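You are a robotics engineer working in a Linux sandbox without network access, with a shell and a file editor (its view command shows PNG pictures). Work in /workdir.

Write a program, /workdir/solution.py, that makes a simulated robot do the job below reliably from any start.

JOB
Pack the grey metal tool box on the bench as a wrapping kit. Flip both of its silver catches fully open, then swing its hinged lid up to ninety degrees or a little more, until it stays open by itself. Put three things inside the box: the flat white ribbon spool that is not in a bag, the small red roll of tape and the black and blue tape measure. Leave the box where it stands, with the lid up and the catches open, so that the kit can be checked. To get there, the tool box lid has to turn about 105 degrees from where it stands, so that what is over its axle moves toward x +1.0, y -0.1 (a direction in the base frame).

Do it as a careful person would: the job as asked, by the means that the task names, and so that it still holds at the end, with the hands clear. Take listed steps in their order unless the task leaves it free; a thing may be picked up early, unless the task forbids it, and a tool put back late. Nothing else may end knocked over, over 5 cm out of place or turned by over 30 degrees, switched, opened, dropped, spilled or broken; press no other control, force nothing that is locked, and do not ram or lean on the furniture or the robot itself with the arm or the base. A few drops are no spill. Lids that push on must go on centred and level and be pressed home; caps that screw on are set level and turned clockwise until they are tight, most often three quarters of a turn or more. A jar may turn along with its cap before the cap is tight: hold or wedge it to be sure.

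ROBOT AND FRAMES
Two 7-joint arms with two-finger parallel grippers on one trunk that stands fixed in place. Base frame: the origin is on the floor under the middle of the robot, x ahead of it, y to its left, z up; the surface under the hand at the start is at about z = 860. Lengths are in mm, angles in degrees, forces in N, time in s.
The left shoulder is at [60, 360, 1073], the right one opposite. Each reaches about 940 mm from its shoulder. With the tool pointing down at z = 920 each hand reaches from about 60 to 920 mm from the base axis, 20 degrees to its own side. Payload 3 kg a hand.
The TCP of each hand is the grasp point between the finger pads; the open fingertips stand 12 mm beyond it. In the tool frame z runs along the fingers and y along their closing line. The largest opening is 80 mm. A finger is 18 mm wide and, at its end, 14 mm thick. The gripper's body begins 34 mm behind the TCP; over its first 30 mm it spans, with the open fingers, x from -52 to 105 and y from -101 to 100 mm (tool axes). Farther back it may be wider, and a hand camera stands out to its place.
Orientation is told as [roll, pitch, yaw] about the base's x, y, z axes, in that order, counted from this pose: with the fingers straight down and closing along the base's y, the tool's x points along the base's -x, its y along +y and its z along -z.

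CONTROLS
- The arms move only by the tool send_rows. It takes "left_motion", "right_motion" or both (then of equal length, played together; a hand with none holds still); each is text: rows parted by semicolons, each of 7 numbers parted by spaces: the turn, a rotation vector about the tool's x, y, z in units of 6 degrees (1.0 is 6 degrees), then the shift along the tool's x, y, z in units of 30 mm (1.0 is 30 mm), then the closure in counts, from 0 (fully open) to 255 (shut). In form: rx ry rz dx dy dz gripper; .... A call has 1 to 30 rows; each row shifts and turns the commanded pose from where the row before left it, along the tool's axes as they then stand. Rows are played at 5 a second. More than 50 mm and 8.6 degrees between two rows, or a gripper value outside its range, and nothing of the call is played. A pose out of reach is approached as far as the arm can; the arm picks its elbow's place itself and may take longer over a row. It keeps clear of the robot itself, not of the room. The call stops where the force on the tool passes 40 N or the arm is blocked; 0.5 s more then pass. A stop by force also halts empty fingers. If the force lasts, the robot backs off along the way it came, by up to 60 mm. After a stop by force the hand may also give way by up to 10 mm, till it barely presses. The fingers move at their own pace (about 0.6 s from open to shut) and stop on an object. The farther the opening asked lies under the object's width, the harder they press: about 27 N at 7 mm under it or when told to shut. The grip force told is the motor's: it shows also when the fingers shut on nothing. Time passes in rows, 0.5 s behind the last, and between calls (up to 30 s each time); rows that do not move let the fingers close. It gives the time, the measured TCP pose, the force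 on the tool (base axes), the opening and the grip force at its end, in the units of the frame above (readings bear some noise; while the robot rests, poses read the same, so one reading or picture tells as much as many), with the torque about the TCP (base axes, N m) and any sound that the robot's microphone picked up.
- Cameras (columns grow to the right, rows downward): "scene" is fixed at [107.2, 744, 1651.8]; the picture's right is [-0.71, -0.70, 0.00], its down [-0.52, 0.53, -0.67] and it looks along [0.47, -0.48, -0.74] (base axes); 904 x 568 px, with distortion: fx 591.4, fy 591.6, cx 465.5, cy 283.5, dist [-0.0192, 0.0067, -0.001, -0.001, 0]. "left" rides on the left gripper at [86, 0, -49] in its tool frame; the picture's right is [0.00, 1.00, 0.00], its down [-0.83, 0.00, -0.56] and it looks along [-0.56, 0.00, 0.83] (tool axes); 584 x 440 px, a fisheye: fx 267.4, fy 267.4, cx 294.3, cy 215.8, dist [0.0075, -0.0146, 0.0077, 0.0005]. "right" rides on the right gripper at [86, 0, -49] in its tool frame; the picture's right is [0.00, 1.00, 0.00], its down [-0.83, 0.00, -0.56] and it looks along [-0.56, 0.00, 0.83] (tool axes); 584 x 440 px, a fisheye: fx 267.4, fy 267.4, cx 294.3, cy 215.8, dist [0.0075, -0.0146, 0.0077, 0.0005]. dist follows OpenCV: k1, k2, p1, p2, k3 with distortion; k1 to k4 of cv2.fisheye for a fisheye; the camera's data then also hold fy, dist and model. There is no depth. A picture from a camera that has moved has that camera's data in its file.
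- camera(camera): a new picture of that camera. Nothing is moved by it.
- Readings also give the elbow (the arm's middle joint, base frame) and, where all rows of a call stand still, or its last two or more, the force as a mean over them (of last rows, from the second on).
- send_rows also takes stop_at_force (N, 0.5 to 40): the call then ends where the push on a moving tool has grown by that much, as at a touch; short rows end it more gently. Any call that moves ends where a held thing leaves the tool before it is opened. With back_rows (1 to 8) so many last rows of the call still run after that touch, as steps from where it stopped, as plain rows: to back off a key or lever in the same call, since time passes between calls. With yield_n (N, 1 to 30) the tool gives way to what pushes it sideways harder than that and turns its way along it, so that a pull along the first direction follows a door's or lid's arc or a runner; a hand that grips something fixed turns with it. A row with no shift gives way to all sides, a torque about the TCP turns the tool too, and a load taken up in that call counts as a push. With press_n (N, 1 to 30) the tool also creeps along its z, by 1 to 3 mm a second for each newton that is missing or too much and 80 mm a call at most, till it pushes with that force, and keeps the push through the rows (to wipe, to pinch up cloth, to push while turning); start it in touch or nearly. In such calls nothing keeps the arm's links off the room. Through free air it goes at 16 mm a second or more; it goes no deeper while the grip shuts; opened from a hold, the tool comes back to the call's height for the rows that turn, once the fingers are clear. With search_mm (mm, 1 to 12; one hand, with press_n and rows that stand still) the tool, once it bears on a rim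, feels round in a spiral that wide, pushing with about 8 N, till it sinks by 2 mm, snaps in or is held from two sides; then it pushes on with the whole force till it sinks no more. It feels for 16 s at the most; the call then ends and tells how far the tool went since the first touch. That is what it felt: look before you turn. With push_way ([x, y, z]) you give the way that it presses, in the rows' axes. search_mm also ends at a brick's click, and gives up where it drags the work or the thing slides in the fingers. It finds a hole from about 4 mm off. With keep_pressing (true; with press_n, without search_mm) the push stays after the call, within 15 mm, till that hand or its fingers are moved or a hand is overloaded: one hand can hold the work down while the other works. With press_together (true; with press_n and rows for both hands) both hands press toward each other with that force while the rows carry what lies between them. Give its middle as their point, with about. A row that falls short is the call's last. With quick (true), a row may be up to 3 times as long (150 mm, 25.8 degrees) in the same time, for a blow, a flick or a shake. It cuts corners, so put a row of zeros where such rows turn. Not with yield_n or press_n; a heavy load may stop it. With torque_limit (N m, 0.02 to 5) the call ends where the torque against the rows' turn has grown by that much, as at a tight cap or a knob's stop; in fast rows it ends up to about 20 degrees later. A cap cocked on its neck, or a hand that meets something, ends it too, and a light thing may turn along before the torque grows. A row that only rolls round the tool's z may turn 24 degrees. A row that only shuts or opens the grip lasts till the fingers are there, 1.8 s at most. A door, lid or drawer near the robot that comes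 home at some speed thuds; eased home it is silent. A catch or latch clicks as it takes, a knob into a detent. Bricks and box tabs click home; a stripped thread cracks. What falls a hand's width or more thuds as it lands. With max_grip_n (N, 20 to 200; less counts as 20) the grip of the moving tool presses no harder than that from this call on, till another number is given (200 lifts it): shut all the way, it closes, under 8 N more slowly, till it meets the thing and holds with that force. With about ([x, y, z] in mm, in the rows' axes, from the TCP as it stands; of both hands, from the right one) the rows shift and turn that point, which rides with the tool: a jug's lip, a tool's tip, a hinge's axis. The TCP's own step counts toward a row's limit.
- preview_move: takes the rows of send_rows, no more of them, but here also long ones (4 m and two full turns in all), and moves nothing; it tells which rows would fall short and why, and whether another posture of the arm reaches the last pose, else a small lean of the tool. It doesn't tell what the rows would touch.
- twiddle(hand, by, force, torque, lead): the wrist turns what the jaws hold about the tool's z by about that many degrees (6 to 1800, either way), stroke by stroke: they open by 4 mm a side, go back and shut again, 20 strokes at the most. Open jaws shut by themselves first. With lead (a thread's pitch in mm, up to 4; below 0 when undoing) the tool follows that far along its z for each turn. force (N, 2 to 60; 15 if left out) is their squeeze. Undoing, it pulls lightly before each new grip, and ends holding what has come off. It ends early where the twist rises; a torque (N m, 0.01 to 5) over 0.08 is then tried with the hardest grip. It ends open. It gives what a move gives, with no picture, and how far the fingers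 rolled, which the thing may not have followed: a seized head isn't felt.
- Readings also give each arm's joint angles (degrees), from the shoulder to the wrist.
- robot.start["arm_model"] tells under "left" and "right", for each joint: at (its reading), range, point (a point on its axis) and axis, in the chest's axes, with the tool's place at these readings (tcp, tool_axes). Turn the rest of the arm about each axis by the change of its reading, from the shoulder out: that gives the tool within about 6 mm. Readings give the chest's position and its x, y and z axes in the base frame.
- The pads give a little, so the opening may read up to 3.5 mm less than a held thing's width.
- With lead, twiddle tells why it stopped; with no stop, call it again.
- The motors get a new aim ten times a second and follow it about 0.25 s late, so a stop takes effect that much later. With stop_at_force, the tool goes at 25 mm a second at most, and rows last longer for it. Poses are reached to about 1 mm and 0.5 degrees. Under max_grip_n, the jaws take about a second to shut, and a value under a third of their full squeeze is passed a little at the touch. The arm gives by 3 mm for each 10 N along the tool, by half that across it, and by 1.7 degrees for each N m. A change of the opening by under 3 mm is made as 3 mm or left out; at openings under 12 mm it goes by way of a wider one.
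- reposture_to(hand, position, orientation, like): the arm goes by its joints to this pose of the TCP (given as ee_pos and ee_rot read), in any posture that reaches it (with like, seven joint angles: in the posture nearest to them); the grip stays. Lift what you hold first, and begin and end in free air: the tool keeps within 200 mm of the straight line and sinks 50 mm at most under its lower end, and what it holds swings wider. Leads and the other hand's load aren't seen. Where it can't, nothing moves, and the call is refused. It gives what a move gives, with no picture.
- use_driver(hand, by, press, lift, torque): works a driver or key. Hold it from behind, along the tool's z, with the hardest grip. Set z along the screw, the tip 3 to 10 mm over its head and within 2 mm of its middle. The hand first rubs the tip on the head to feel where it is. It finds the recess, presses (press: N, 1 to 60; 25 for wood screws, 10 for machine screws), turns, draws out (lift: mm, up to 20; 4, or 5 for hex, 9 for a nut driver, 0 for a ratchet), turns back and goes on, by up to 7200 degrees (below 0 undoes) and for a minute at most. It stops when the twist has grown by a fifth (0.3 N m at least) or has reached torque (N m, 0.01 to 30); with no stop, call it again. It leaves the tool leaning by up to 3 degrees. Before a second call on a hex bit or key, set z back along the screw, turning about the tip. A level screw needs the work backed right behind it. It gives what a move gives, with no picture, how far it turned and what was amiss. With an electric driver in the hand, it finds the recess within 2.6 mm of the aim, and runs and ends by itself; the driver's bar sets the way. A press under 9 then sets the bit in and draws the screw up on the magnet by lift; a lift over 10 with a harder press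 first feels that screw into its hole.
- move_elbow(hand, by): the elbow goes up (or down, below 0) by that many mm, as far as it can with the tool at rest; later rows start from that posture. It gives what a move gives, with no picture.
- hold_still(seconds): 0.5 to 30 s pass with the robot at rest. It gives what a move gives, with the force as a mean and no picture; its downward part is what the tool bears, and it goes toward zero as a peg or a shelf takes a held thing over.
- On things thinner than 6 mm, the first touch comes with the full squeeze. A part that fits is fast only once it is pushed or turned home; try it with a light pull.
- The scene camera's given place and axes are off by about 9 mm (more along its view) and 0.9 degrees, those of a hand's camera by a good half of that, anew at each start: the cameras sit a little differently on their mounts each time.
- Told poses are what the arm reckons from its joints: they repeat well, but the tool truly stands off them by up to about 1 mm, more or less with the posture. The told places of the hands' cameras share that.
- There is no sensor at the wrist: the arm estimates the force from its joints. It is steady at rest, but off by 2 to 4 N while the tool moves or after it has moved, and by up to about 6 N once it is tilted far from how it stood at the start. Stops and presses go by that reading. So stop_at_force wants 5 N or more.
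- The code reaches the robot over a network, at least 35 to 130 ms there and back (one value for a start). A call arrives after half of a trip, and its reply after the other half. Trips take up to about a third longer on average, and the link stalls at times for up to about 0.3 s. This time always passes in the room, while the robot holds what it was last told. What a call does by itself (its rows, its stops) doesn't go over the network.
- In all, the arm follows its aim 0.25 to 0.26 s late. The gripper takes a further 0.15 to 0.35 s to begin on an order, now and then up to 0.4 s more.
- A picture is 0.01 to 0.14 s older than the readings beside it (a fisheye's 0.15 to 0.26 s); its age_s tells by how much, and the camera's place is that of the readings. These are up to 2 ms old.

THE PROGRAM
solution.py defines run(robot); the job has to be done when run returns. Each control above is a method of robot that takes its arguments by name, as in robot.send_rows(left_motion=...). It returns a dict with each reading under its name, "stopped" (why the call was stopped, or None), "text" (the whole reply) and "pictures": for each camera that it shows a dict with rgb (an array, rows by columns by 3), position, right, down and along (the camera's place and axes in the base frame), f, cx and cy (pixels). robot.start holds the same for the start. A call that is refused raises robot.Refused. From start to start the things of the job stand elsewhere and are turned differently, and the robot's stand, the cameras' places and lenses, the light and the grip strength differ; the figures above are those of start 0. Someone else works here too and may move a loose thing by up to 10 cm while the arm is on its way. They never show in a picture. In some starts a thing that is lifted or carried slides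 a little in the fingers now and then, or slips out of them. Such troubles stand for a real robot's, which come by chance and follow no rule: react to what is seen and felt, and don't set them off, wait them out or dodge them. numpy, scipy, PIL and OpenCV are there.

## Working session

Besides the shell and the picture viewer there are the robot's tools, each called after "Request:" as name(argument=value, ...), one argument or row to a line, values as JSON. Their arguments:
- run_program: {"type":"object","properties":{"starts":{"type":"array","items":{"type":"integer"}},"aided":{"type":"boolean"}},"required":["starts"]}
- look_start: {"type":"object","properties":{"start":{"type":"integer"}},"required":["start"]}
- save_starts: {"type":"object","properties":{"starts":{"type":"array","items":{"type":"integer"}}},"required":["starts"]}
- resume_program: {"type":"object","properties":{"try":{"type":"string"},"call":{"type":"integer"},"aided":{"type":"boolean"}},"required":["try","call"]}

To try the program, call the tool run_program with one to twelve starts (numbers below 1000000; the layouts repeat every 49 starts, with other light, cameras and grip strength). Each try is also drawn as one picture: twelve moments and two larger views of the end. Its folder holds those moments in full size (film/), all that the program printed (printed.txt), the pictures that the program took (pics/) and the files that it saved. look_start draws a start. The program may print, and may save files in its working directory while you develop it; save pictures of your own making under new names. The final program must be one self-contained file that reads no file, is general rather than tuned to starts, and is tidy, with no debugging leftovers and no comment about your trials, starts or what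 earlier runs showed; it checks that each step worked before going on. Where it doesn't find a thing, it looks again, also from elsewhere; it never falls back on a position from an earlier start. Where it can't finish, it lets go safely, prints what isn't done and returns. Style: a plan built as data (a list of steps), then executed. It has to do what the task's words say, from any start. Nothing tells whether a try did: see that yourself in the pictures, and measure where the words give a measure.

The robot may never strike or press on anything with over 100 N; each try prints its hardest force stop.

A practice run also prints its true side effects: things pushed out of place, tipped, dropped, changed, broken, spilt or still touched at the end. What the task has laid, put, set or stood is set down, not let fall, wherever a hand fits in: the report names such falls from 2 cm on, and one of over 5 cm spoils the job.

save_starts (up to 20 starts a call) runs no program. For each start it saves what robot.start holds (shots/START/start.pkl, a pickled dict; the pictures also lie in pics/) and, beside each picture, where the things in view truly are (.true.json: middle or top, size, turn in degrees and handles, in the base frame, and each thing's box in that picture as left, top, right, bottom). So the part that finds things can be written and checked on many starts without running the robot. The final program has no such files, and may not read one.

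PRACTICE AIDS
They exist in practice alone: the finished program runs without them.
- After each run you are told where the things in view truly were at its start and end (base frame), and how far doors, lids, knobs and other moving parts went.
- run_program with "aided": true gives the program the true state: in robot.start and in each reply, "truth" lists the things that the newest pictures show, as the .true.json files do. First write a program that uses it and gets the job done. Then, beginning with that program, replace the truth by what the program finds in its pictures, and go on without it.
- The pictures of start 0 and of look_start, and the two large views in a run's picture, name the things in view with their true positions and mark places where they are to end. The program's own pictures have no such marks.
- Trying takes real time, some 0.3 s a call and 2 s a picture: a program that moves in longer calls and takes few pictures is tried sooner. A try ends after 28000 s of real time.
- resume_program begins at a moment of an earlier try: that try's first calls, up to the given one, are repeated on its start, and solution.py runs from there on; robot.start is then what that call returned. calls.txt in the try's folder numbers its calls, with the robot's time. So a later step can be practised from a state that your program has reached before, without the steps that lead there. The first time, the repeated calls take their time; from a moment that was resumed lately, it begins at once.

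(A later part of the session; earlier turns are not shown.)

View /workdir/dev/m0.png

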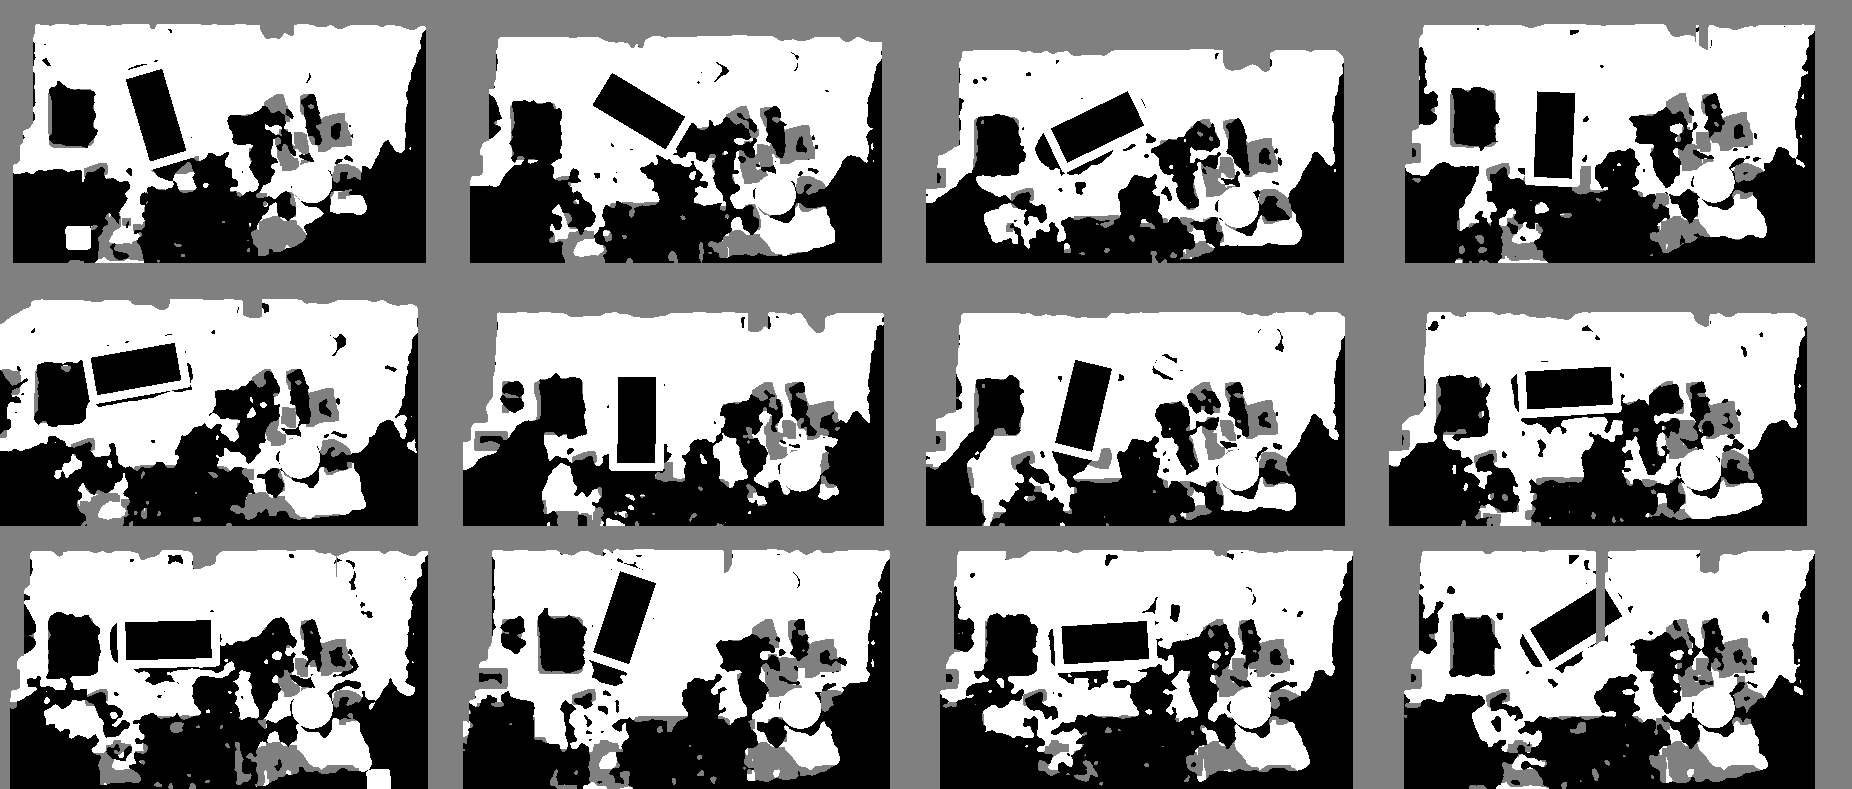

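```bash
cd /workdir && wc -l src/*.py && cat src/00_head.py src/10_arm.py src/20_rig.py
```

```text
  144 src/00_head.py
  140 src/10_arm.py
   70 src/20_rig.py
  124 src/30_world.py
  288 src/40_plan.py
  168 src/50_view.py
  134 src/55_fit.py
  167 src/60_eyes.py
  276 src/70_job.py
 1511 total
"""Pack the tool box: flip both catches, swing the lid up, set three things down inside.

Lengths are in mm, angles in degrees and forces in N. A pose is a 4 x 4 matrix.
The job is the list PLAN at the end of the file, which run() works through.
"""
import itertools
import math
from dataclasses import dataclass, field, replace
from functools import cached_property, partial

import cv2
import numpy as np
from scipy.optimize import least_squares
from scipy.spatial.transform import Rotation

BENCH = 860.0               # height of the bench top
CEILING = BENCH + 250.0     # hands travel above this, clear of what stands on the bench
SIDES = ("left", "right")
OTHER = {"left": "right", "right": "left"}


class Setback(Exception):
    """A step did not work out; it may be tried again."""


# ---------------------------------------------------------------- geometry

def frame(origin=(0, 0, 0), axes=np.eye(3)):
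    pose = np.eye(4)
    pose[:3, :3], pose[:3, 3] = axes, origin
    return pose


def shift(x=0.0, y=0.0, z=0.0):
    return frame((x, y, z))


def spin(axis, radians):
    """Rotation matrices about x, y or z for an array of angles."""
    k = "xyz".index(axis)
    i, j = (k + 1) % 3, (k + 2) % 3
    axes = np.zeros(np.shape(radians) + (3, 3))
    axes[..., k, k] = 1
    axes[..., i, i] = axes[..., j, j] = np.cos(radians)
    axes[..., j, i] = np.sin(radians)
    axes[..., i, j] = -axes[..., j, i]
    return axes


def turn(axis, degrees):
    return frame(axes=spin(axis, math.radians(degrees)))


def apply(pose, points):
    return np.asarray(points, float) @ pose[:3, :3].T + pose[:3, 3]


def inverse(pose):
    return frame(-pose[:3, :3].T @ pose[:3, 3], pose[:3, :3].T)


def unit(vectors):
    return vectors / np.maximum(np.linalg.norm(vectors, axis=-1, keepdims=True), 1e-9)


def gap(a, b):
    """Distance and angle between two poses."""
    cosine = (np.trace(a[:3, :3].T @ b[:3, :3]) - 1) / 2
    return np.linalg.norm(a[:3, 3] - b[:3, 3]), math.degrees(math.acos(np.clip(cosine, -1, 1)))


def subdivide(path, step, angle):
    """The poses that follow path[0], at most step and angle apart."""
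    poses = []
    for a, b in zip(path, path[1:]):
        distance, swing = gap(a, b)
        count = max(1, math.ceil(max(distance / step, swing / angle)))
        twist = Rotation.from_matrix(a[:3, :3].T @ b[:3, :3]).as_rotvec()
        for part in np.arange(1, count + 1) / count:
            poses.append(frame(a[:3, 3] + part * (b[:3, 3] - a[:3, 3]),
                               a[:3, :3] @ Rotation.from_rotvec(part * twist).as_matrix()))
    return poses


def circle(radius, z, count=24):
    angles = np.linspace(0, 2 * np.pi, count, endpoint=False)
    return np.stack([radius * np.cos(angles), radius * np.sin(angles), np.full(count, z)], -1)


def cylinder(radius, low, high):
    return np.vstack([circle(radius, low), circle(radius, high)])


def corners(low, high, rounding=0.0):
    """Points whose hull is a block with rounded edges."""
    signs = np.array(list(itertools.product((-1, 1), repeat=3)))
    tips = np.where(signs < 0, np.add(low, rounding), np.subtract(high, rounding))
    if not rounding:
        return tips
    ways = unit(np.array(list(itertools.product((0, 1, 2), repeat=3))[1:], float))
    ways = np.unique(ways.round(6), axis=0)
    return (tips[:, None] + rounding * signs[:, None] * ways).reshape(-1, 3)


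@dataclass
class Solid:
    """A block, or an upright cylinder, to keep clear of."""
    pose: np.ndarray
    low: tuple
    high: tuple
    round: bool = False

    def distance(self, points):
        x, y, z = np.tensordot(self.pose[:3, :3], points - self.pose[:3, 3], (0, -1))
        local = (np.hypot(x, y), 0 * y, z) if self.round else (x, y, z)
        beyond = [np.maximum(low - v, v - high) for v, low, high in zip(local, self.low, self.high)]
        outside = np.sqrt(sum(np.maximum(v, 0) ** 2 for v in beyond))
        return outside + np.minimum(np.maximum.reduce(beyond), 0)

    def hides(self, eye, points):
        """Whether the block stands between an eye and each of some points."""
        start = apply(inverse(self.pose), eye)
        lines = apply(inverse(self.pose), points) - start + 1e-9
        near, far = (self.low - start) / lines, (self.high - start) / lines
        enter, leave = np.minimum(near, far).max(-1), np.maximum(near, far).min(-1)
        return (0 < enter) & (enter < np.minimum(leave, 1))


def clearance(points, solids, radii=0.0):
    """The least distance from a set of balls (last axis but one) to the solids."""
    least = np.full(points.shape[:-2], np.inf)
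    for solid in solids:
        least = np.minimum(least, (solid.distance(points) - radii).min(-1))
    return least


DOWN = frame(axes=np.diag([-1.0, 1.0, -1.0]))     # the tool at roll, pitch and yaw zero


def tool(position, yaw=0.0, lean=0.0):
    """A tool pose; a positive lean raises the side that carries the camera."""
    return frame(position) @ turn("z", yaw) @ turn("y", lean) @ DOWN


# ---------------------------------------------------------------- the arms

UPPER_ARM, CRANK, FOREARM, WRIST, HAND = 316.0, 82.5, 384.0, 88.0, 207.0

# Balls (x, y, z, radius) that wrap the right arm, by link; the left arm is its mirror image.
LINK_BALLS = {
    0: [(0, 0, -250, 85), (0, 0, -170, 68), (0, 0, -80, 80), (0, -70, 0, 60), (0, 70, 0, 60)],
    1: [(0, 25, 70, 72), (0, 0, 150, 64)],
    2: [(-70, -10, -80, 62), (-40, -40, -40, 58), (0, -62, 0, 58)],
    3: [(0, 62, 0, 58), (0, 0, 0, 58), (-40, 35, 45, 58), (-82, 0, 90, 62)],
    4: [(0, 0, -245, 57), (0, 10, -205, 56), (0, 30, -160, 53), (0, 50, -110, 50),
        (0, 68, -55, 48), (0, 82, 0, 47), (0, 45, 0, 47)],
    5: [(0, 0, 0, 48), (0, -12, 0, 46), (-44, -10, 0, 50), (-88, 0, -35, 48), (-88, 0, 25, 48)],
    6: [(0, 0, -135, 50), (0, -62, -125, 34), (0, -68, -68, 44), (0, 0, -68, 44), (0, 68, -68, 44),
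        (0, -42, -10, 27), (0, 0, -8, 24), (0, 42, -10, 27),
        (94, 0, -64, 24), (52, 0, -85, 20), (-38, 0, -64, 27)],
}
BALL_LINK = np.concatenate([[link] * len(balls) for link, balls in LINK_BALLS.items()])
BALL_RADIUS = np.concatenate([[ball[3] for ball in balls] for balls in LINK_BALLS.values()])
NEAR_BALLS = BALL_LINK <= 1
LIMB_BALLS = (BALL_LINK >= 2) & (BALL_LINK <= 5)
FAR_BALLS = BALL_LINK >= 5


def hand_points(opening):
    """Points on the edges of the fingers, the gripper's body and its camera (tool frame)."""
    edges = []
    for sx, sy in itertools.product((-1, 1), repeat=2):
        pad = opening / 2
        edges += [((9, pad, 12), (10, pad, -34)), ((9, pad + 14, 12), (11, pad + 24, -34)),
                  ((20, 101, -35), (22, 101, -100)), ((31, 80, -37), (31, 80, -100)),
                  ((31, 0, -37), (31, 80, -37)), ((28, 88, -105), (28, 88, -145))]
        edges[-6:] = [np.multiply(edge, (sx, sy, 1)) for edge in edges[-6:]]
    for y in (-1, 1):
        edges += [((-53, 18 * y, -45), (-53, 18 * y, -82)), ((99, 13 * y, -47), (112, 13 * y, -66)),
                  ((76, 13 * y, -62), (99, 13 * y, -47)), ((30, 6 * y, -90), (76, 6 * y, -70))]
    edges += [((x, y, -105), (x, y, -175)) for x, y, _ in circle(44, 0, 12)]
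    return np.vstack([np.linspace(a, b, 1 + math.ceil(math.dist(a, b) / 12)) for a, b in edges])


class Arm:
    """The kinematics and the shape of one arm. Joint angles come in arrays of any shape."""

    def __init__(self, side, start):
        model = start["arm_model"][side]
        self.side = side
        self.shoulder = np.add(model["point"][1], start["chest position"])
        self.low, self.high = np.array(model["range"], float).T
        self.mirror = 1 if side == "right" else -1
        self.signs = np.array([self.mirror, 1] * 3 + [self.mirror])

    def links(self, joints):
        """Origin and axes of each link; the last link is the tool."""
        angles = np.radians(joints) * self.signs
        axes = list(itertools.accumulate(
            (spin(axis, angles[..., k]) for k, axis in enumerate("zyzyzyz")), np.matmul))
        elbow = self.shoulder + axes[2] @ (CRANK, 0, UPPER_ARM)
        wrist = elbow + axes[3] @ (-CRANK, 0, FOREARM)
        tcp = wrist + axes[5] @ (-WRIST, 0, HAND)
        shoulder = np.broadcast_to(self.shoulder, elbow.shape)
        return list(zip([shoulder, shoulder, elbow, elbow, wrist, wrist, tcp], axes))

    def pose(self, joints):
        return frame(*self.links(joints)[-1])

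    def balls(self, joints):
        return np.concatenate([
            origin[..., None, :]
            + (np.array(LINK_BALLS[k])[:, :3] * (1, self.mirror, 1)) @ np.swapaxes(axes, -1, -2)
            for k, (origin, axes) in enumerate(self.links(joints))], -2)

    def slack(self, joints):
        """Degrees left to the nearest joint limit or to the stretched elbow."""
        to_limits = np.minimum(joints - self.low, self.high - joints).min(-1)
        return np.minimum(to_limits, (joints[..., 3] - 31) * 0.75)

    def swivel(self, joints):
        """How far the elbow is swung from its highest place."""
        links = self.links(joints)
        line = unit(links[4][0] - self.shoulder)
        hinge = links[3][1][..., 1]
        return np.degrees(np.arccos(np.clip(
            (hinge * unit(np.cross((0, 0, 1.0), line))).sum(-1), -1, 1)))

    def postures(self, pose, spacing=3.0):
        """The joint angles that reach a pose, over the range of the last joint."""
        q7 = np.radians(np.arange(self.low[6], self.high[6], spacing)) * self.mirror
        link6 = pose[:3, :3] @ spin("z", -q7)
        line = pose[:3, 3] - link6 @ (-WRIST, 0, HAND) - self.shoulder
        a, b = math.hypot(UPPER_ARM, CRANK), math.hypot(FOREARM, CRANK)
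        bend_a, bend_b = math.atan2(CRANK, UPPER_ARM), math.atan2(CRANK, FOREARM)
        local = np.einsum("nij,ni->nj", link6, line)
        with np.errstate(invalid="ignore"):
            q4 = bend_a + bend_b + np.arccos(((line * line).sum(-1) - a * a - b * b) / (2 * a * b))
            across, along = a * np.sin(bend_a - q4) - CRANK, a * np.cos(bend_a - q4) + FOREARM
            roll = np.arcsin(-local[:, 1] / across)
        found = []
        for q5 in (roll, np.copysign(np.pi, roll) - roll):
            q6 = np.arctan2(across * np.cos(q5), along) - np.arctan2(local[:, 0], local[:, 2])
            q6 = (q6 + np.pi / 2) % (2 * np.pi) - np.pi / 2
            upper = link6 @ spin("y", -q6) @ spin("z", -q5) @ spin("y", -q4)
            sign = np.where(upper[:, 0, 2] >= upper[:, 2, 0], 1.0, -1.0)
            q1 = np.arctan2(sign * upper[:, 1, 2], sign * upper[:, 0, 2])
            q2 = sign * np.arccos(np.clip(upper[:, 2, 2], -1, 1))
            q3 = np.arctan2(sign * upper[:, 2, 1], -sign * upper[:, 2, 0])
            found.append(np.degrees(np.stack([q1, q2, q3, q4, q5, q6, q7], -1)) * self.signs)
        found = np.vstack(found)
        found = found[np.isfinite(found).all(-1)]
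        return found[(self.slack(found) > 3) & (self.swivel(found) < 85)]

    def follow(self, joints, poses):
        """Track poses with the least joint motion, as the controller does.

        Returns the joint angles at each pose, and the worst miss of each starting posture.
        """
        course, miss = [], np.zeros(len(joints))
        for pose in poses:
            for _ in range(3):
                links = self.links(joints)
                tcp, axes = links[-1]
                error = np.hstack([(pose[:3, 3] - tcp) / 1000,
                                   np.cross(axes, pose[:3, :3], axisa=1, axisb=0).sum(1) / 2])
                hinges = np.stack([r[..., 2 - k % 2] for k, (_, r) in enumerate(links)], 1)
                levers = np.stack([tcp - origin for origin, _ in links], 1) / 1000
                effect = np.concatenate([np.cross(hinges, levers), hinges], -1)
                normal = np.swapaxes(effect, 1, 2) @ effect + 1e-5 * np.eye(6)
                change = (effect @ np.linalg.solve(normal, error[..., None]))[..., 0]
                joints = joints + np.degrees(change) * self.signs
            miss = np.maximum(miss, 1000 * np.linalg.norm(error[:, :3], axis=-1))
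            course.append(joints)
        return np.array(course), miss


def ball_gap(a, which_a, b, which_b):
    """The least distance between some balls of one arm and some of another."""
    a, b = a[..., which_a, :], b[..., which_b, :]
    square = ((a * a).sum(-1)[..., :, None] + (b * b).sum(-1)[..., None, :]
              - 2 * a @ np.swapaxes(b, -1, -2))
    radii = BALL_RADIUS[which_a, None] + BALL_RADIUS[which_b]
    return (np.sqrt(np.maximum(square, 0)) - radii).min((-1, -2))

# ---------------------------------------------------------------- the robot

class Rig:
    """The robot: what it last reported, and the calls that move it."""

    def __init__(self, robot):
        self.robot, self.reading = robot, robot.start
        self.arms = {side: Arm(side, robot.start) for side in SIDES}
        self.aim = {side: self.pose(side) for side in SIDES}
        self.closure = dict.fromkeys(SIDES, 0)

    def pose(self, side):
        axes = Rotation.from_euler("xyz", self.reading[side + "_ee_rot"], degrees=True)
        return frame(self.reading[side + "_ee_pos"], axes.as_matrix()) @ DOWN

    def joints(self, side):
        return np.array(self.reading[side + "_joint angles"], float)

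    def opening(self, side):
        return self.reading[side + "_opening"]

    def play(self, side, poses, **limits):
        """Send one row for each pose; tells whether all of them were played."""
        for first in range(0, len(poses), 30):
            rows = []
            for pose in poses[first:first + 30]:
                change = inverse(self.aim[side]) @ pose
                twist = Rotation.from_matrix(change[:3, :3]).as_rotvec(degrees=True)
                numbers = " ".join(f"{v:.4f}" for v in (*twist / 6, *change[:3, 3] / 30))
                rows.append(f"{numbers} {self.closure[side]}")
                self.aim[side] = pose
            self.reading = self.robot.send_rows(**{side + "_motion": ";".join(rows)}, **limits)
            if self.reading["stopped"]:
                self.aim[side] = self.pose(side)
                return False
        return True

    def move(self, side, path, step=30.0, **limits):
        """Go along a path of poses; tells whether the hand got to its end."""
        distance, angle = gap(self.aim[side], self.pose(side))
        if distance > 2.5 or angle > 1.2:
            self.aim[side] = self.pose(side)
        return self.play(side, subdivide([self.aim[side], *path], step, 6.0), **limits)

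    def travel(self, side, path, step=30.0, **limits):
        """Go along a path on which nothing should be in the way."""
        if not self.move(side, path, step, **limits) or gap(self.pose(side), path[-1])[0] > 6:
            raise Setback(f"the {side} hand fell short of its aim ({self.reading['stopped']})")

    def jaws(self, side, opening):
        """Drive the fingers to an opening, and tell where they came to rest."""
        closure = round(255 * (1 - opening / 80))
        if closure != self.closure[side]:
            self.closure[side] = closure
            self.play(side, [self.aim[side]] * 4)
        return self.opening(side)

    def hop(self, side, joints):
        """Go to a posture by the joints."""
        pose = self.arms[side].pose(joints)
        angles = Rotation.from_matrix((pose @ DOWN)[:3, :3]).as_euler("xyz", degrees=True)
        try:
            self.reading = self.robot.reposture_to(hand=side, position=pose[:3, 3].tolist(),
                                                   orientation=angles.tolist(), like=joints.tolist())
        except self.robot.Refused as refusal:
            raise Setback(f"the {side} arm cannot go there ({refusal})") from None
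        self.aim[side] = self.pose(side)
        if gap(self.aim[side], pose)[0] > 10:
            raise Setback(f"the {side} arm was stopped on its way ({self.reading['stopped']})")
```

```bash
cd /workdir && cat src/30_world.py src/40_plan.py
```

```text
# ---------------------------------------------------------------- the box and the things

# The box's frame lies on the bench under its middle; x runs along it, and the hinge is at +y.
HALF_LENGTH, HALF_WIDTH, RIM, LID_TOP, WALL = 190.0, 95.0, 120.0, 142.0, 4.0
HINGE = shift(0, 98, RIM)
LID_OPEN = 105.0
CATCHES = (-120.0, 120.0)   # x of each catch's pivot, and of the peg on the lid that it hooks over
CATCH_Y, CATCH_Z, CATCH_OPEN = -100.0, 102.0, 80.0
PEG_Y, PEG_Z = -104.5, 132.0


def lid_frame(box, angle):
    """The box's frame, carried along with the lid."""
    return box @ HINGE @ turn("x", -angle) @ inverse(HINGE)


def catch_frame(box, x, angle):
    """A frame on a catch's pivot, carried along with the catch."""
    return box @ shift(x, CATCH_Y, CATCH_Z) @ turn("y", -angle)


def box_solids(box, angle):
    """The four walls, the lid and its handle."""
    x, y, lid = HALF_LENGTH, HALF_WIDTH, lid_frame(box, angle)
    return [Solid(box, (-x, -y, 0), (x, WALL - y, RIM)), Solid(box, (-x, y - WALL, 0), (x, y, RIM)),
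            Solid(box, (-x, -y, 0), (WALL - x, y, RIM)), Solid(box, (x - WALL, -y, 0), (x, y, RIM)),
            Solid(lid, (-x, -y, RIM), (x, y, LID_TOP)), Solid(lid, (-54, -6, LID_TOP), (54, 6, 176))]


@dataclass(frozen=True, eq=False)
class Shape:
    """A thing as it rests on one of its sides; the fingers close along its y."""
    size: tuple
    round: bool
    width: float            # between the pads when it is held
    spread: float           # the opening with which the fingers come and go
    body: np.ndarray        # points whose hull is the part that the cameras look for
    offset: float = 0.0     # from its middle to the TCP, along the closing line
    waist: float = 0.0      # height of the TCP, if not as low as the fingers allow

    def bounds(self):
        length, width, height = self.size
        return (-length / 2, -width / 2, 0), (length / 2, width / 2, height)

    def points(self):
        return cylinder(self.size[0] / 2, 0, self.size[2]) if self.round else corners(*self.bounds())

    def grips(self):
        """Ways to hold it: the tool's lean, and the tool's pose in its frame."""
        for lean in (0, 8, 15, 22, 29, 36, 43):
            tips = 12 * math.cos(math.radians(lean)) + 9 * math.sin(math.radians(lean))
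            lowest = tips + max(3, lean / 3 - 4)
            for y in {self.offset, -self.offset}:
                yield lean, tool((0, y, max(self.waist, lowest)), 0, lean)


@dataclass(frozen=True, eq=False)
class Thing:
    name: str
    shapes: tuple           # the usual one first
    berth: float            # how far from the box's middle it should be stowed


# The tape measure on its side: a case with a flat foot and a round top, and a disc on each face.
CASE = np.vstack([[(side * x, y - 33, z) for side in (-1, 1) for z in (3, 33) for x, y in
                   ((35, 0), (35, 12), (33, 35), (30, 46), (24, 56), (14, 63), (0, 66))], cylinder(27, 0, 36)])
UPRIGHT = turn("x", 90) @ shift(z=-18)

SPOOL = Thing("ribbon spool", berth=108, shapes=(
    Shape((135, 135, 23), True, 52, 68, circle(67.5, 23, 48), offset=41),))
ROLL = Thing("roll of tape", berth=76, shapes=(
    Shape((62, 62, 19), True, 62, 80, cylinder(31, 0, 19)),
    Shape((62, 19, 62), False, 19, 50, apply(shift(z=31) @ turn("x", 90), cylinder(31, -9.5, 9.5)), waist=42)))
MEASURE = Thing("tape measure", berth=0, shapes=(
    Shape((72, 32, 67), False, 32, 62, apply(shift(z=33) @ UPRIGHT, CASE), waist=47),
    Shape((72, 66, 32), False, 66, 80, CASE - (0, 0, 2))))
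THINGS = (SPOOL, ROLL, MEASURE)


@dataclass
class Place:
    """Where a thing is; the pose's origin lies under its middle."""
    shape: Shape
    pose: np.ndarray

    def solid(self):
        return Solid(self.pose, *self.shape.bounds(), round=self.shape.round)


CELL = 2.0                  # MAP holds the points of a grid on the bench, this far apart
MAP = np.stack(np.meshgrid(np.arange(100, 1150, CELL), np.arange(-900, 950, CELL), BENCH, indexing="ij"), -1)[:, :, 0]
GRID, STEP = MAP[::2, ::2], 2 * CELL    # a coarser one


def look_up(image, points):
    """The values of a coarse map under some points."""
    cells = np.round((points - GRID[0, 0])[..., :2] / STEP).astype(int)
    return image[tuple(np.moveaxis(np.clip(cells, 0, np.subtract(image.shape, 1)), -1, 0))]


@dataclass
class World:
    """What is known of the bench."""
    box: np.ndarray = None
    lid: float = 0.0
    places: dict = field(default_factory=dict)
    bare: np.ndarray = None     # a coarse map of where nothing else lies on the bench
    low: np.ndarray = None      # and of where nothing tall stands

    def solids(self, *left_out):
        things = [place.solid() for thing, place in self.places.items() if thing not in left_out]
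        return things + ([] if self.box is None else box_solids(self.box, self.lid))

    def is_inside(self, pose):
        x, y, z = (inverse(self.box) @ pose)[:3, 3]
        return abs(x) < HALF_LENGTH and abs(y) < HALF_WIDTH and z < RIM / 2

    def is_packed(self, thing):
        return thing in self.places and self.is_inside(self.places[thing].pose)

    def is_behind_box(self, thing):
        x, y, _ = (inverse(self.box) @ self.places[thing].pose)[:3, 3]
        return abs(x) < HALF_LENGTH + 150 and 0 < y < HALF_WIDTH + 250

# ---------------------------------------------------------------- planning the arms' motion

GATE = CEILING + 75.0       # height at which the hand begins and ends its work on something
HOVER = 75.0                # the last part of a way down is straight, and this long
UP = np.array([0.0, 0.0, 1.0])
BENCH_FRONT = 340.0         # nearer to the robot than this, a load may not be over the bench
TRUNK = Solid(np.eye(4), (-400, -90, 0), (-120, 90, 2000))
PARKED = {"left": tool((280, 850, 1320), 65), "right": tool((280, -850, 1320), -65)}


def layer(top):
    """All that lies ahead of the robot, up to a height."""
    return Solid(np.eye(4), (180, -2000, 0), (2000, 2000, top))


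def shortage(value, wanted):
    """A cost that is 0 for what is wanted or more, and 1 for nothing."""
    return np.maximum(0, 1 - value / wanted) ** 2


@dataclass
class Move:
    """A way of doing something: a hand, its path from the gate on, and the posture at the gate."""
    cost: float
    side: str
    path: list
    joints: np.ndarray = None
    way: partial = None


class Planner:
    def __init__(self, rig, world):
        self.rig, self.world = rig, world
        self.random = np.random.default_rng(0)
        self.parked = {side: min(arm.postures(PARKED[side]), key=arm.swivel) for side, arm in rig.arms.items()}

    @staticmethod
    def own_room(balls, others):
        """How far an arm stays from its own shoulder and from the other arm."""
        return np.minimum(ball_gap(balls, FAR_BALLS, balls, NEAR_BALLS),
                          ball_gap(balls, ~NEAR_BALLS, others, BALL_LINK >= 0) - 15)

    def posture(self, move):
        """The move with its best posture and the cost of that, or None if the arm cannot do it."""
        arm, other = self.rig.arms[move.side], OTHER[move.side]
        starts = arm.postures(move.path[0], 4.0)
        if not len(starts) or not len(arm.postures(move.path[-1], 4.0)):
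            return None
        course, miss = arm.follow(starts, move.path[:1] + subdivide(move.path, 40, 10))
        balls = arm.balls(course)
        limbs, radii = balls[..., LIMB_BALLS, :], BALL_RADIUS[LIMB_BALLS]
        room = clearance(limbs, self.world.solids() + [TRUNK], radii).min(0)
        height = clearance(limbs, [layer(BENCH + 40)], radii).min(0)
        own = self.own_room(balls, self.rig.arms[other].balls(self.parked[other])).min(0)
        slack = arm.slack(course).min(0)
        cost = (12 * shortage(room, 30) + 8 * shortage(height, 80) + 8 * shortage(own, 40)
                + 8 * shortage(slack, 14) + (arm.swivel(course).max(0) / 45) ** 2 + (course[0, :, 4] / 120) ** 2)
        cost[(miss > 8) | (np.minimum.reduce([room, height, own]) < 0) | (slack < 3)] = np.inf
        if not np.isfinite(cost).any():
            return None
        return replace(move, cost=move.cost + cost.min(), joints=starts[cost.argmin()])

    def best(self, moves, bound=np.inf):
        """The cheapest of the moves that an arm can do for less than the bound, or None."""
        found = None
        for move in sorted(moves, key=lambda move: move.cost):
            if move.cost > bound - 0.3:
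                break
            move = self.posture(move)
            if move and move.cost < bound:
                found, bound = move, move.cost
        return found

    def gate(self, side, pose, way=UP):
        """The pose some way up from a given one, drawn in if the arm would be stretched there."""
        gate = shift(*way * max(0.0, GATE - pose[2, 3]) / way[2]) @ pose
        line = apply(gate, (0, 0, -HAND)) - self.rig.arms[side].shoulder
        excess = np.hypot(*line[:2]) - math.sqrt(max(730.0 ** 2 - line[2] ** 2, 0))
        return shift(*-unit(line[:2]) * max(excess, 0)) @ gate

    def descent(self, side, pose, hover=HOVER):
        return [self.gate(side, pose), shift(z=hover) @ pose, pose]

    def sweep_cost(self, side, starts, ends, load):
        """The cost of straight moves in joint space, infinite for those that are not clear."""
        arm, other = self.rig.arms[side], OTHER[side]
        parts = np.linspace(0, 1, 19)[:, None]
        joints = starts + parts[..., None] * (ends - starts)
        balls, (tcp, axes) = arm.balls(joints), arm.links(joints)[-1]
        solids = self.world.solids() + [TRUNK, layer(CEILING)]
        room = np.minimum(clearance(balls[..., ~NEAR_BALLS, :], solids, BALL_RADIUS[~NEAR_BALLS]),
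                          self.own_room(balls, self.rig.arms[other].balls(self.rig.joints(other))))
        if load is not None:
            room = np.minimum(room, clearance(tcp[..., None, :] + load @ np.swapaxes(axes, -1, -2), solids))
        # An arm that begins too close to something may draw away from it.
        room = (room + np.maximum(0, 5 - room[0]) * np.maximum(0, 1 - 3 * parts)).min(0)
        tilt = np.degrees(np.arccos(np.clip(-axes[..., 2, 2], -1, 1))).max(0)
        length = np.linalg.norm(np.diff(tcp, axis=0), axis=-1).sum(0)
        cost = 10 * shortage(room, 35) + length / 300 + np.abs(ends - starts).max(-1) / 100
        if load is not None:
            cost += np.maximum(0, BENCH_FRONT - tcp[..., 0]).mean(0) / 10
        return np.where((room > 0) & (tilt < (90 if load is None else 48)), cost, np.inf)

    def route(self, side, goal, load=None):
        """Postures that lead from where the arm is to the goal; the load is points on the tool."""
        arm, start = self.rig.arms[side], self.rig.joints(side)
        stops, cost = [start, goal], self.sweep_cost(side, start[None], goal[None], load)[0]
        plain = np.abs(goal - start).max() / 100 + gap(arm.pose(start), arm.pose(goal))[0] / 300
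        for spread in (10, 20, 35, 50):
            if cost < plain + spread / 10:
                break
            vias = start + self.random.uniform(0, 1, (200, 1)) * (goal - start)
            vias = vias + self.random.normal(0, spread, vias.shape)
            vias = vias[arm.slack(vias) > 8]
            costs = (self.sweep_cost(side, start[None], vias, load)
                     + self.sweep_cost(side, vias, goal[None], load))
            if costs.min(initial=np.inf) < cost:
                stops, cost = [start, vias[costs.argmin()], goal], costs.min()
        if not np.isfinite(cost):
            raise Setback(f"there is no clear way for the {side} arm")
        return [hop for a, b in zip(stops, stops[1:]) for hop in self.hops(arm, a, b)]

    def hops(self, arm, start, end):
        """Split a straight move in joint space until the tool stays near each chord."""
        tcp = arm.links(np.linspace(start, end, 9))[-1][0]
        stray = np.linalg.norm(tcp - np.linspace(tcp[0], tcp[-1], 9), axis=-1).max()
        if stray < 120 and tcp[:, 2].min() > tcp[[0, -1], 2].min() - 25:
            return [end]
        middle = (start + end) / 2
        return self.hops(arm, start, middle) + self.hops(arm, middle, end)

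    # -- the catches and the lid

    def box_tool(self, camera, tilt, slant=0.0):
        """The tool closing along the box, its camera toward the hinge (1) or away from it (-1).

        Its wrist is tilted to the catches' side, and slanted along the box.
        """
        axes = frame(axes=self.world.box[:3, :3]) @ turn("y", slant) @ turn("x", tilt)
        return axes @ tool((0, 0, 0), -90 * camera)

    def catch_path(self, x, camera, tilt, slant):
        """One open finger sweeps the fin of a catch over and down, the hand staying alongside the box."""
        hand = self.box_tool(camera, tilt, slant) @ shift(0, camera * (54 if x < 0 else -40), -12)
        hand = shift(z=14 * math.sin(math.radians(max(slant, 0)))) @ hand
        path = [shift(*apply(catch_frame(self.world.box, x, angle), (-6, -19, 28))) @ hand
                for angle in np.linspace(-32, CATCH_OPEN + 8, 11)]
        return [shift(z=45) @ path[0], *path]

    def catch_ways(self, x):
        solids, hand = self.world.solids(), hand_points(80)
        for camera, tilt, slant in itertools.product((1, -1), (8, 12, 18), (0, 10, -10, 20, -20)):
            way = partial(self.catch_path, x, camera, tilt, slant)
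            room = min(clearance(apply(pose, hand), solids) for pose in way())
            if room > 4:
                yield 10 * shortage(room, 10) + (camera < 0) + abs(tilt - 12) / 6 + abs(slant) / 7, way

    def lid_path(self, x, camera, tilt, end_tilt, end_angle):
        """The fingers pinch a peg of the lid, which turns between them as they carry it over."""
        box, path = self.world.box, []
        for part in np.linspace(0, 1, 31):
            peg = apply(lid_frame(box, part * end_angle), (x, PEG_Y, PEG_Z))
            hand = self.box_tool(camera, tilt + part * (end_tilt - tilt))
            path.append(shift(*peg) @ hand @ shift(-4 * camera, 0, -7))
        before = shift(*box[:3, :3] @ (0, -8, 35)) @ path[0]
        after = shift(*box[:3, :3] @ (0, -10, 45)) @ path[-1]
        return [before, *path, after]

    def lid_ways(self):
        for x, camera, tilt, (end_tilt, end_angle) in itertools.product(
                CATCHES, (1, -1), (20, 10), ((-20, 103), (-10, 103), (-10, 98), (0, 98))):
            cost = (20 - tilt) / 10 + (20 + end_tilt) / 10 + (103 - end_angle) / 5
            yield cost, partial(self.lid_path, x, camera, tilt, end_tilt, end_angle)

    def work_on_box(self, ways):
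        """The best of some ways, each a cost and a function that gives a path for the box as it stands."""
        moves = []
        for (cost, way), side in itertools.product(list(ways), SIDES):
            path = way()
            away = abs(path[-1][1, 3] - self.rig.arms[side].shoulder[1]) / 150
            moves.append(Move(cost + away, side, [self.gate(side, path[0]), *path], way=way))
        move = self.best(moves)
        if move is None:
            raise Setback("neither arm can reach that part of the box")
        return move

    # -- taking things and setting them down

    def takings(self, side, thing, grip):
        """Moves that take a thing from where it is. Closing a little askew turns it square."""
        place, solids = self.world.places[thing], self.world.solids(thing)
        hand = hand_points(80)
        if place.shape.round:
            turns = [(yaw, 0) for yaw in range(0, 360, 10)]
        else:
            turns = itertools.product((0, 180), (0, 12, -12, 24, -24, 36, -36))
        for yaw, skew in turns:
            pose = place.pose @ turn("z", yaw + skew) @ grip
            hover = pose @ shift(z=-HOVER)
            for cost, way in ((0, UP), (1, -pose[:3, 2])):
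                path = [self.gate(side, hover, way), hover, pose]
                room = clearance(np.vstack([apply(p, hand) for p in subdivide(path, 40, 10)]), solids)
                if room > 4:
                    yield Move(cost + 10 * shortage(room, 30) + (skew / 15) ** 2, side, path)
                if room > 30:
                    break

    def effort(self, thing):
        """The cost of the easiest way to take a thing."""
        least = np.inf
        for (lean, grip), side in itertools.product(self.world.places[thing].shape.grips(), SIDES):
            base = (lean / 15) ** 2
            move = base < least and self.best(self.takings(side, thing, grip), least - base)
            least = base + move.cost if move else least
        return least

    def stowings(self, thing, grip):
        """Costs and poses of the tool that set a thing on the box's floor, or else on the spool there."""
        shape, box = self.world.places[thing].shape, self.world.box
        points = np.vstack([apply(grip, hand_points(shape.spread)), shape.points()])
        points = points[points[:, 2] < RIM + 60]
        across = np.arange(-44.0, 45, 3)[:, None] * box[:3, 1]
        levels = [(0, WALL, self.world.solids(thing), None)]
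        if thing is not SPOOL and self.world.is_packed(SPOOL):
            spool = self.world.places[SPOOL]
            levels.append((6, WALL + spool.shape.size[2], self.world.solids(thing, SPOOL), spool.pose[:2, 3]))
        for (cost, z, solids, base), yaw, x in itertools.product(
                levels, (82, 90, 98, 262, 270, 278), (0, 20, -20, 44, -44, 62, -62, 76, -76, 108, -108)):
            pose = box @ shift(x, 0, z) @ turn("z", yaw)
            room = clearance(apply(pose, points) + across[:, None], solids)
            if base is not None:
                room = np.minimum(room, 52 - np.linalg.norm((pose[:3, 3] + across)[:, :2] - base, axis=-1))
            if room.max() > 3:
                cost += 20 * shortage(room.max(), 10) + abs(abs(x) - thing.berth) / 30
                yield cost, shift(*across[room.argmax()]) @ pose @ grip

    def carry(self, thing, targets, bound=np.inf):
        """The cheapest way to take a thing and set it down: (grip, taking, setting) or None.

        For a grip, targets gives the costs and the poses of the tool that set the thing down.
        """
        found = None
        for lean, grip in self.world.places[thing].shape.grips():
            base, poses = (lean / 15) ** 2, None
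            for side in SIDES:
                taking = base < bound and self.best(self.takings(side, thing, grip), bound - base)
                if not taking:
                    continue
                poses = list(targets(grip)) if poses is None else poses
                setting = self.best((Move(cost, side, self.descent(side, pose, RIM + 25))
                                     for cost, pose in poses), bound - base - taking.cost)
                if setting:
                    bound = base + taking.cost + setting.cost
                    found = grip, taking, setting
        return found

    def restings(self, thing, spots, grip):
        """Costs and poses of the tool that set a thing on the bench, at spots with their costs."""
        shape, solids = self.world.places[thing].shape, self.world.solids(thing)
        hand = hand_points(shape.spread)
        for (cost, x, y), yaw in itertools.product(spots, range(0, 360, 30)):
            pose = shift(x, y, BENCH) @ turn("z", yaw) @ grip
            room = clearance(apply(pose, hand), solids)
            if room > 10:
                yield cost + 10 * shortage(room, 40), pose

    # -- looking

    def side_view(self, face):
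        """A move that shows the box's long side at -y (face -1) or at +y (face 1) from above and outside."""
        moves = []
        for side, out, along, lean in itertools.product(SIDES, (140, 110, 80), (0, 60, -60), (0, 15)):
            pose = self.world.box @ tool((along, face * (out + 10), GATE - BENCH), -90 * face, lean)
            away = abs(pose[1, 3] - self.rig.arms[side].shoulder[1]) / 150
            moves.append(Move(away + (140 - out) / 30 + abs(along) / 60 + lean / 15, side, [pose]))
        return self.best(moves)

    def top_view(self, point, height=GATE, sides=SIDES, not_yaw=None):
        """A move that shows a point from above, if need be from another side than before."""
        moves = []
        for side, yaw, back in itertools.product(sides, range(0, 360, 45), (0, 70, 140)):
            if not_yaw is None or math.cos(math.radians(yaw - not_yaw)) < 0.5:
                pose = shift(*point[:2], height) @ turn("z", yaw) @ tool((40 - back, 0, 0), 0, 10)
                if clearance(apply(pose, hand_points(80)), self.world.solids()) > 35:
                    away = abs(pose[1, 3] - self.rig.arms[side].shoulder[1]) / 300
                    moves.append(Move(away + back / 70, side, [pose]))
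        return self.best(moves)
```

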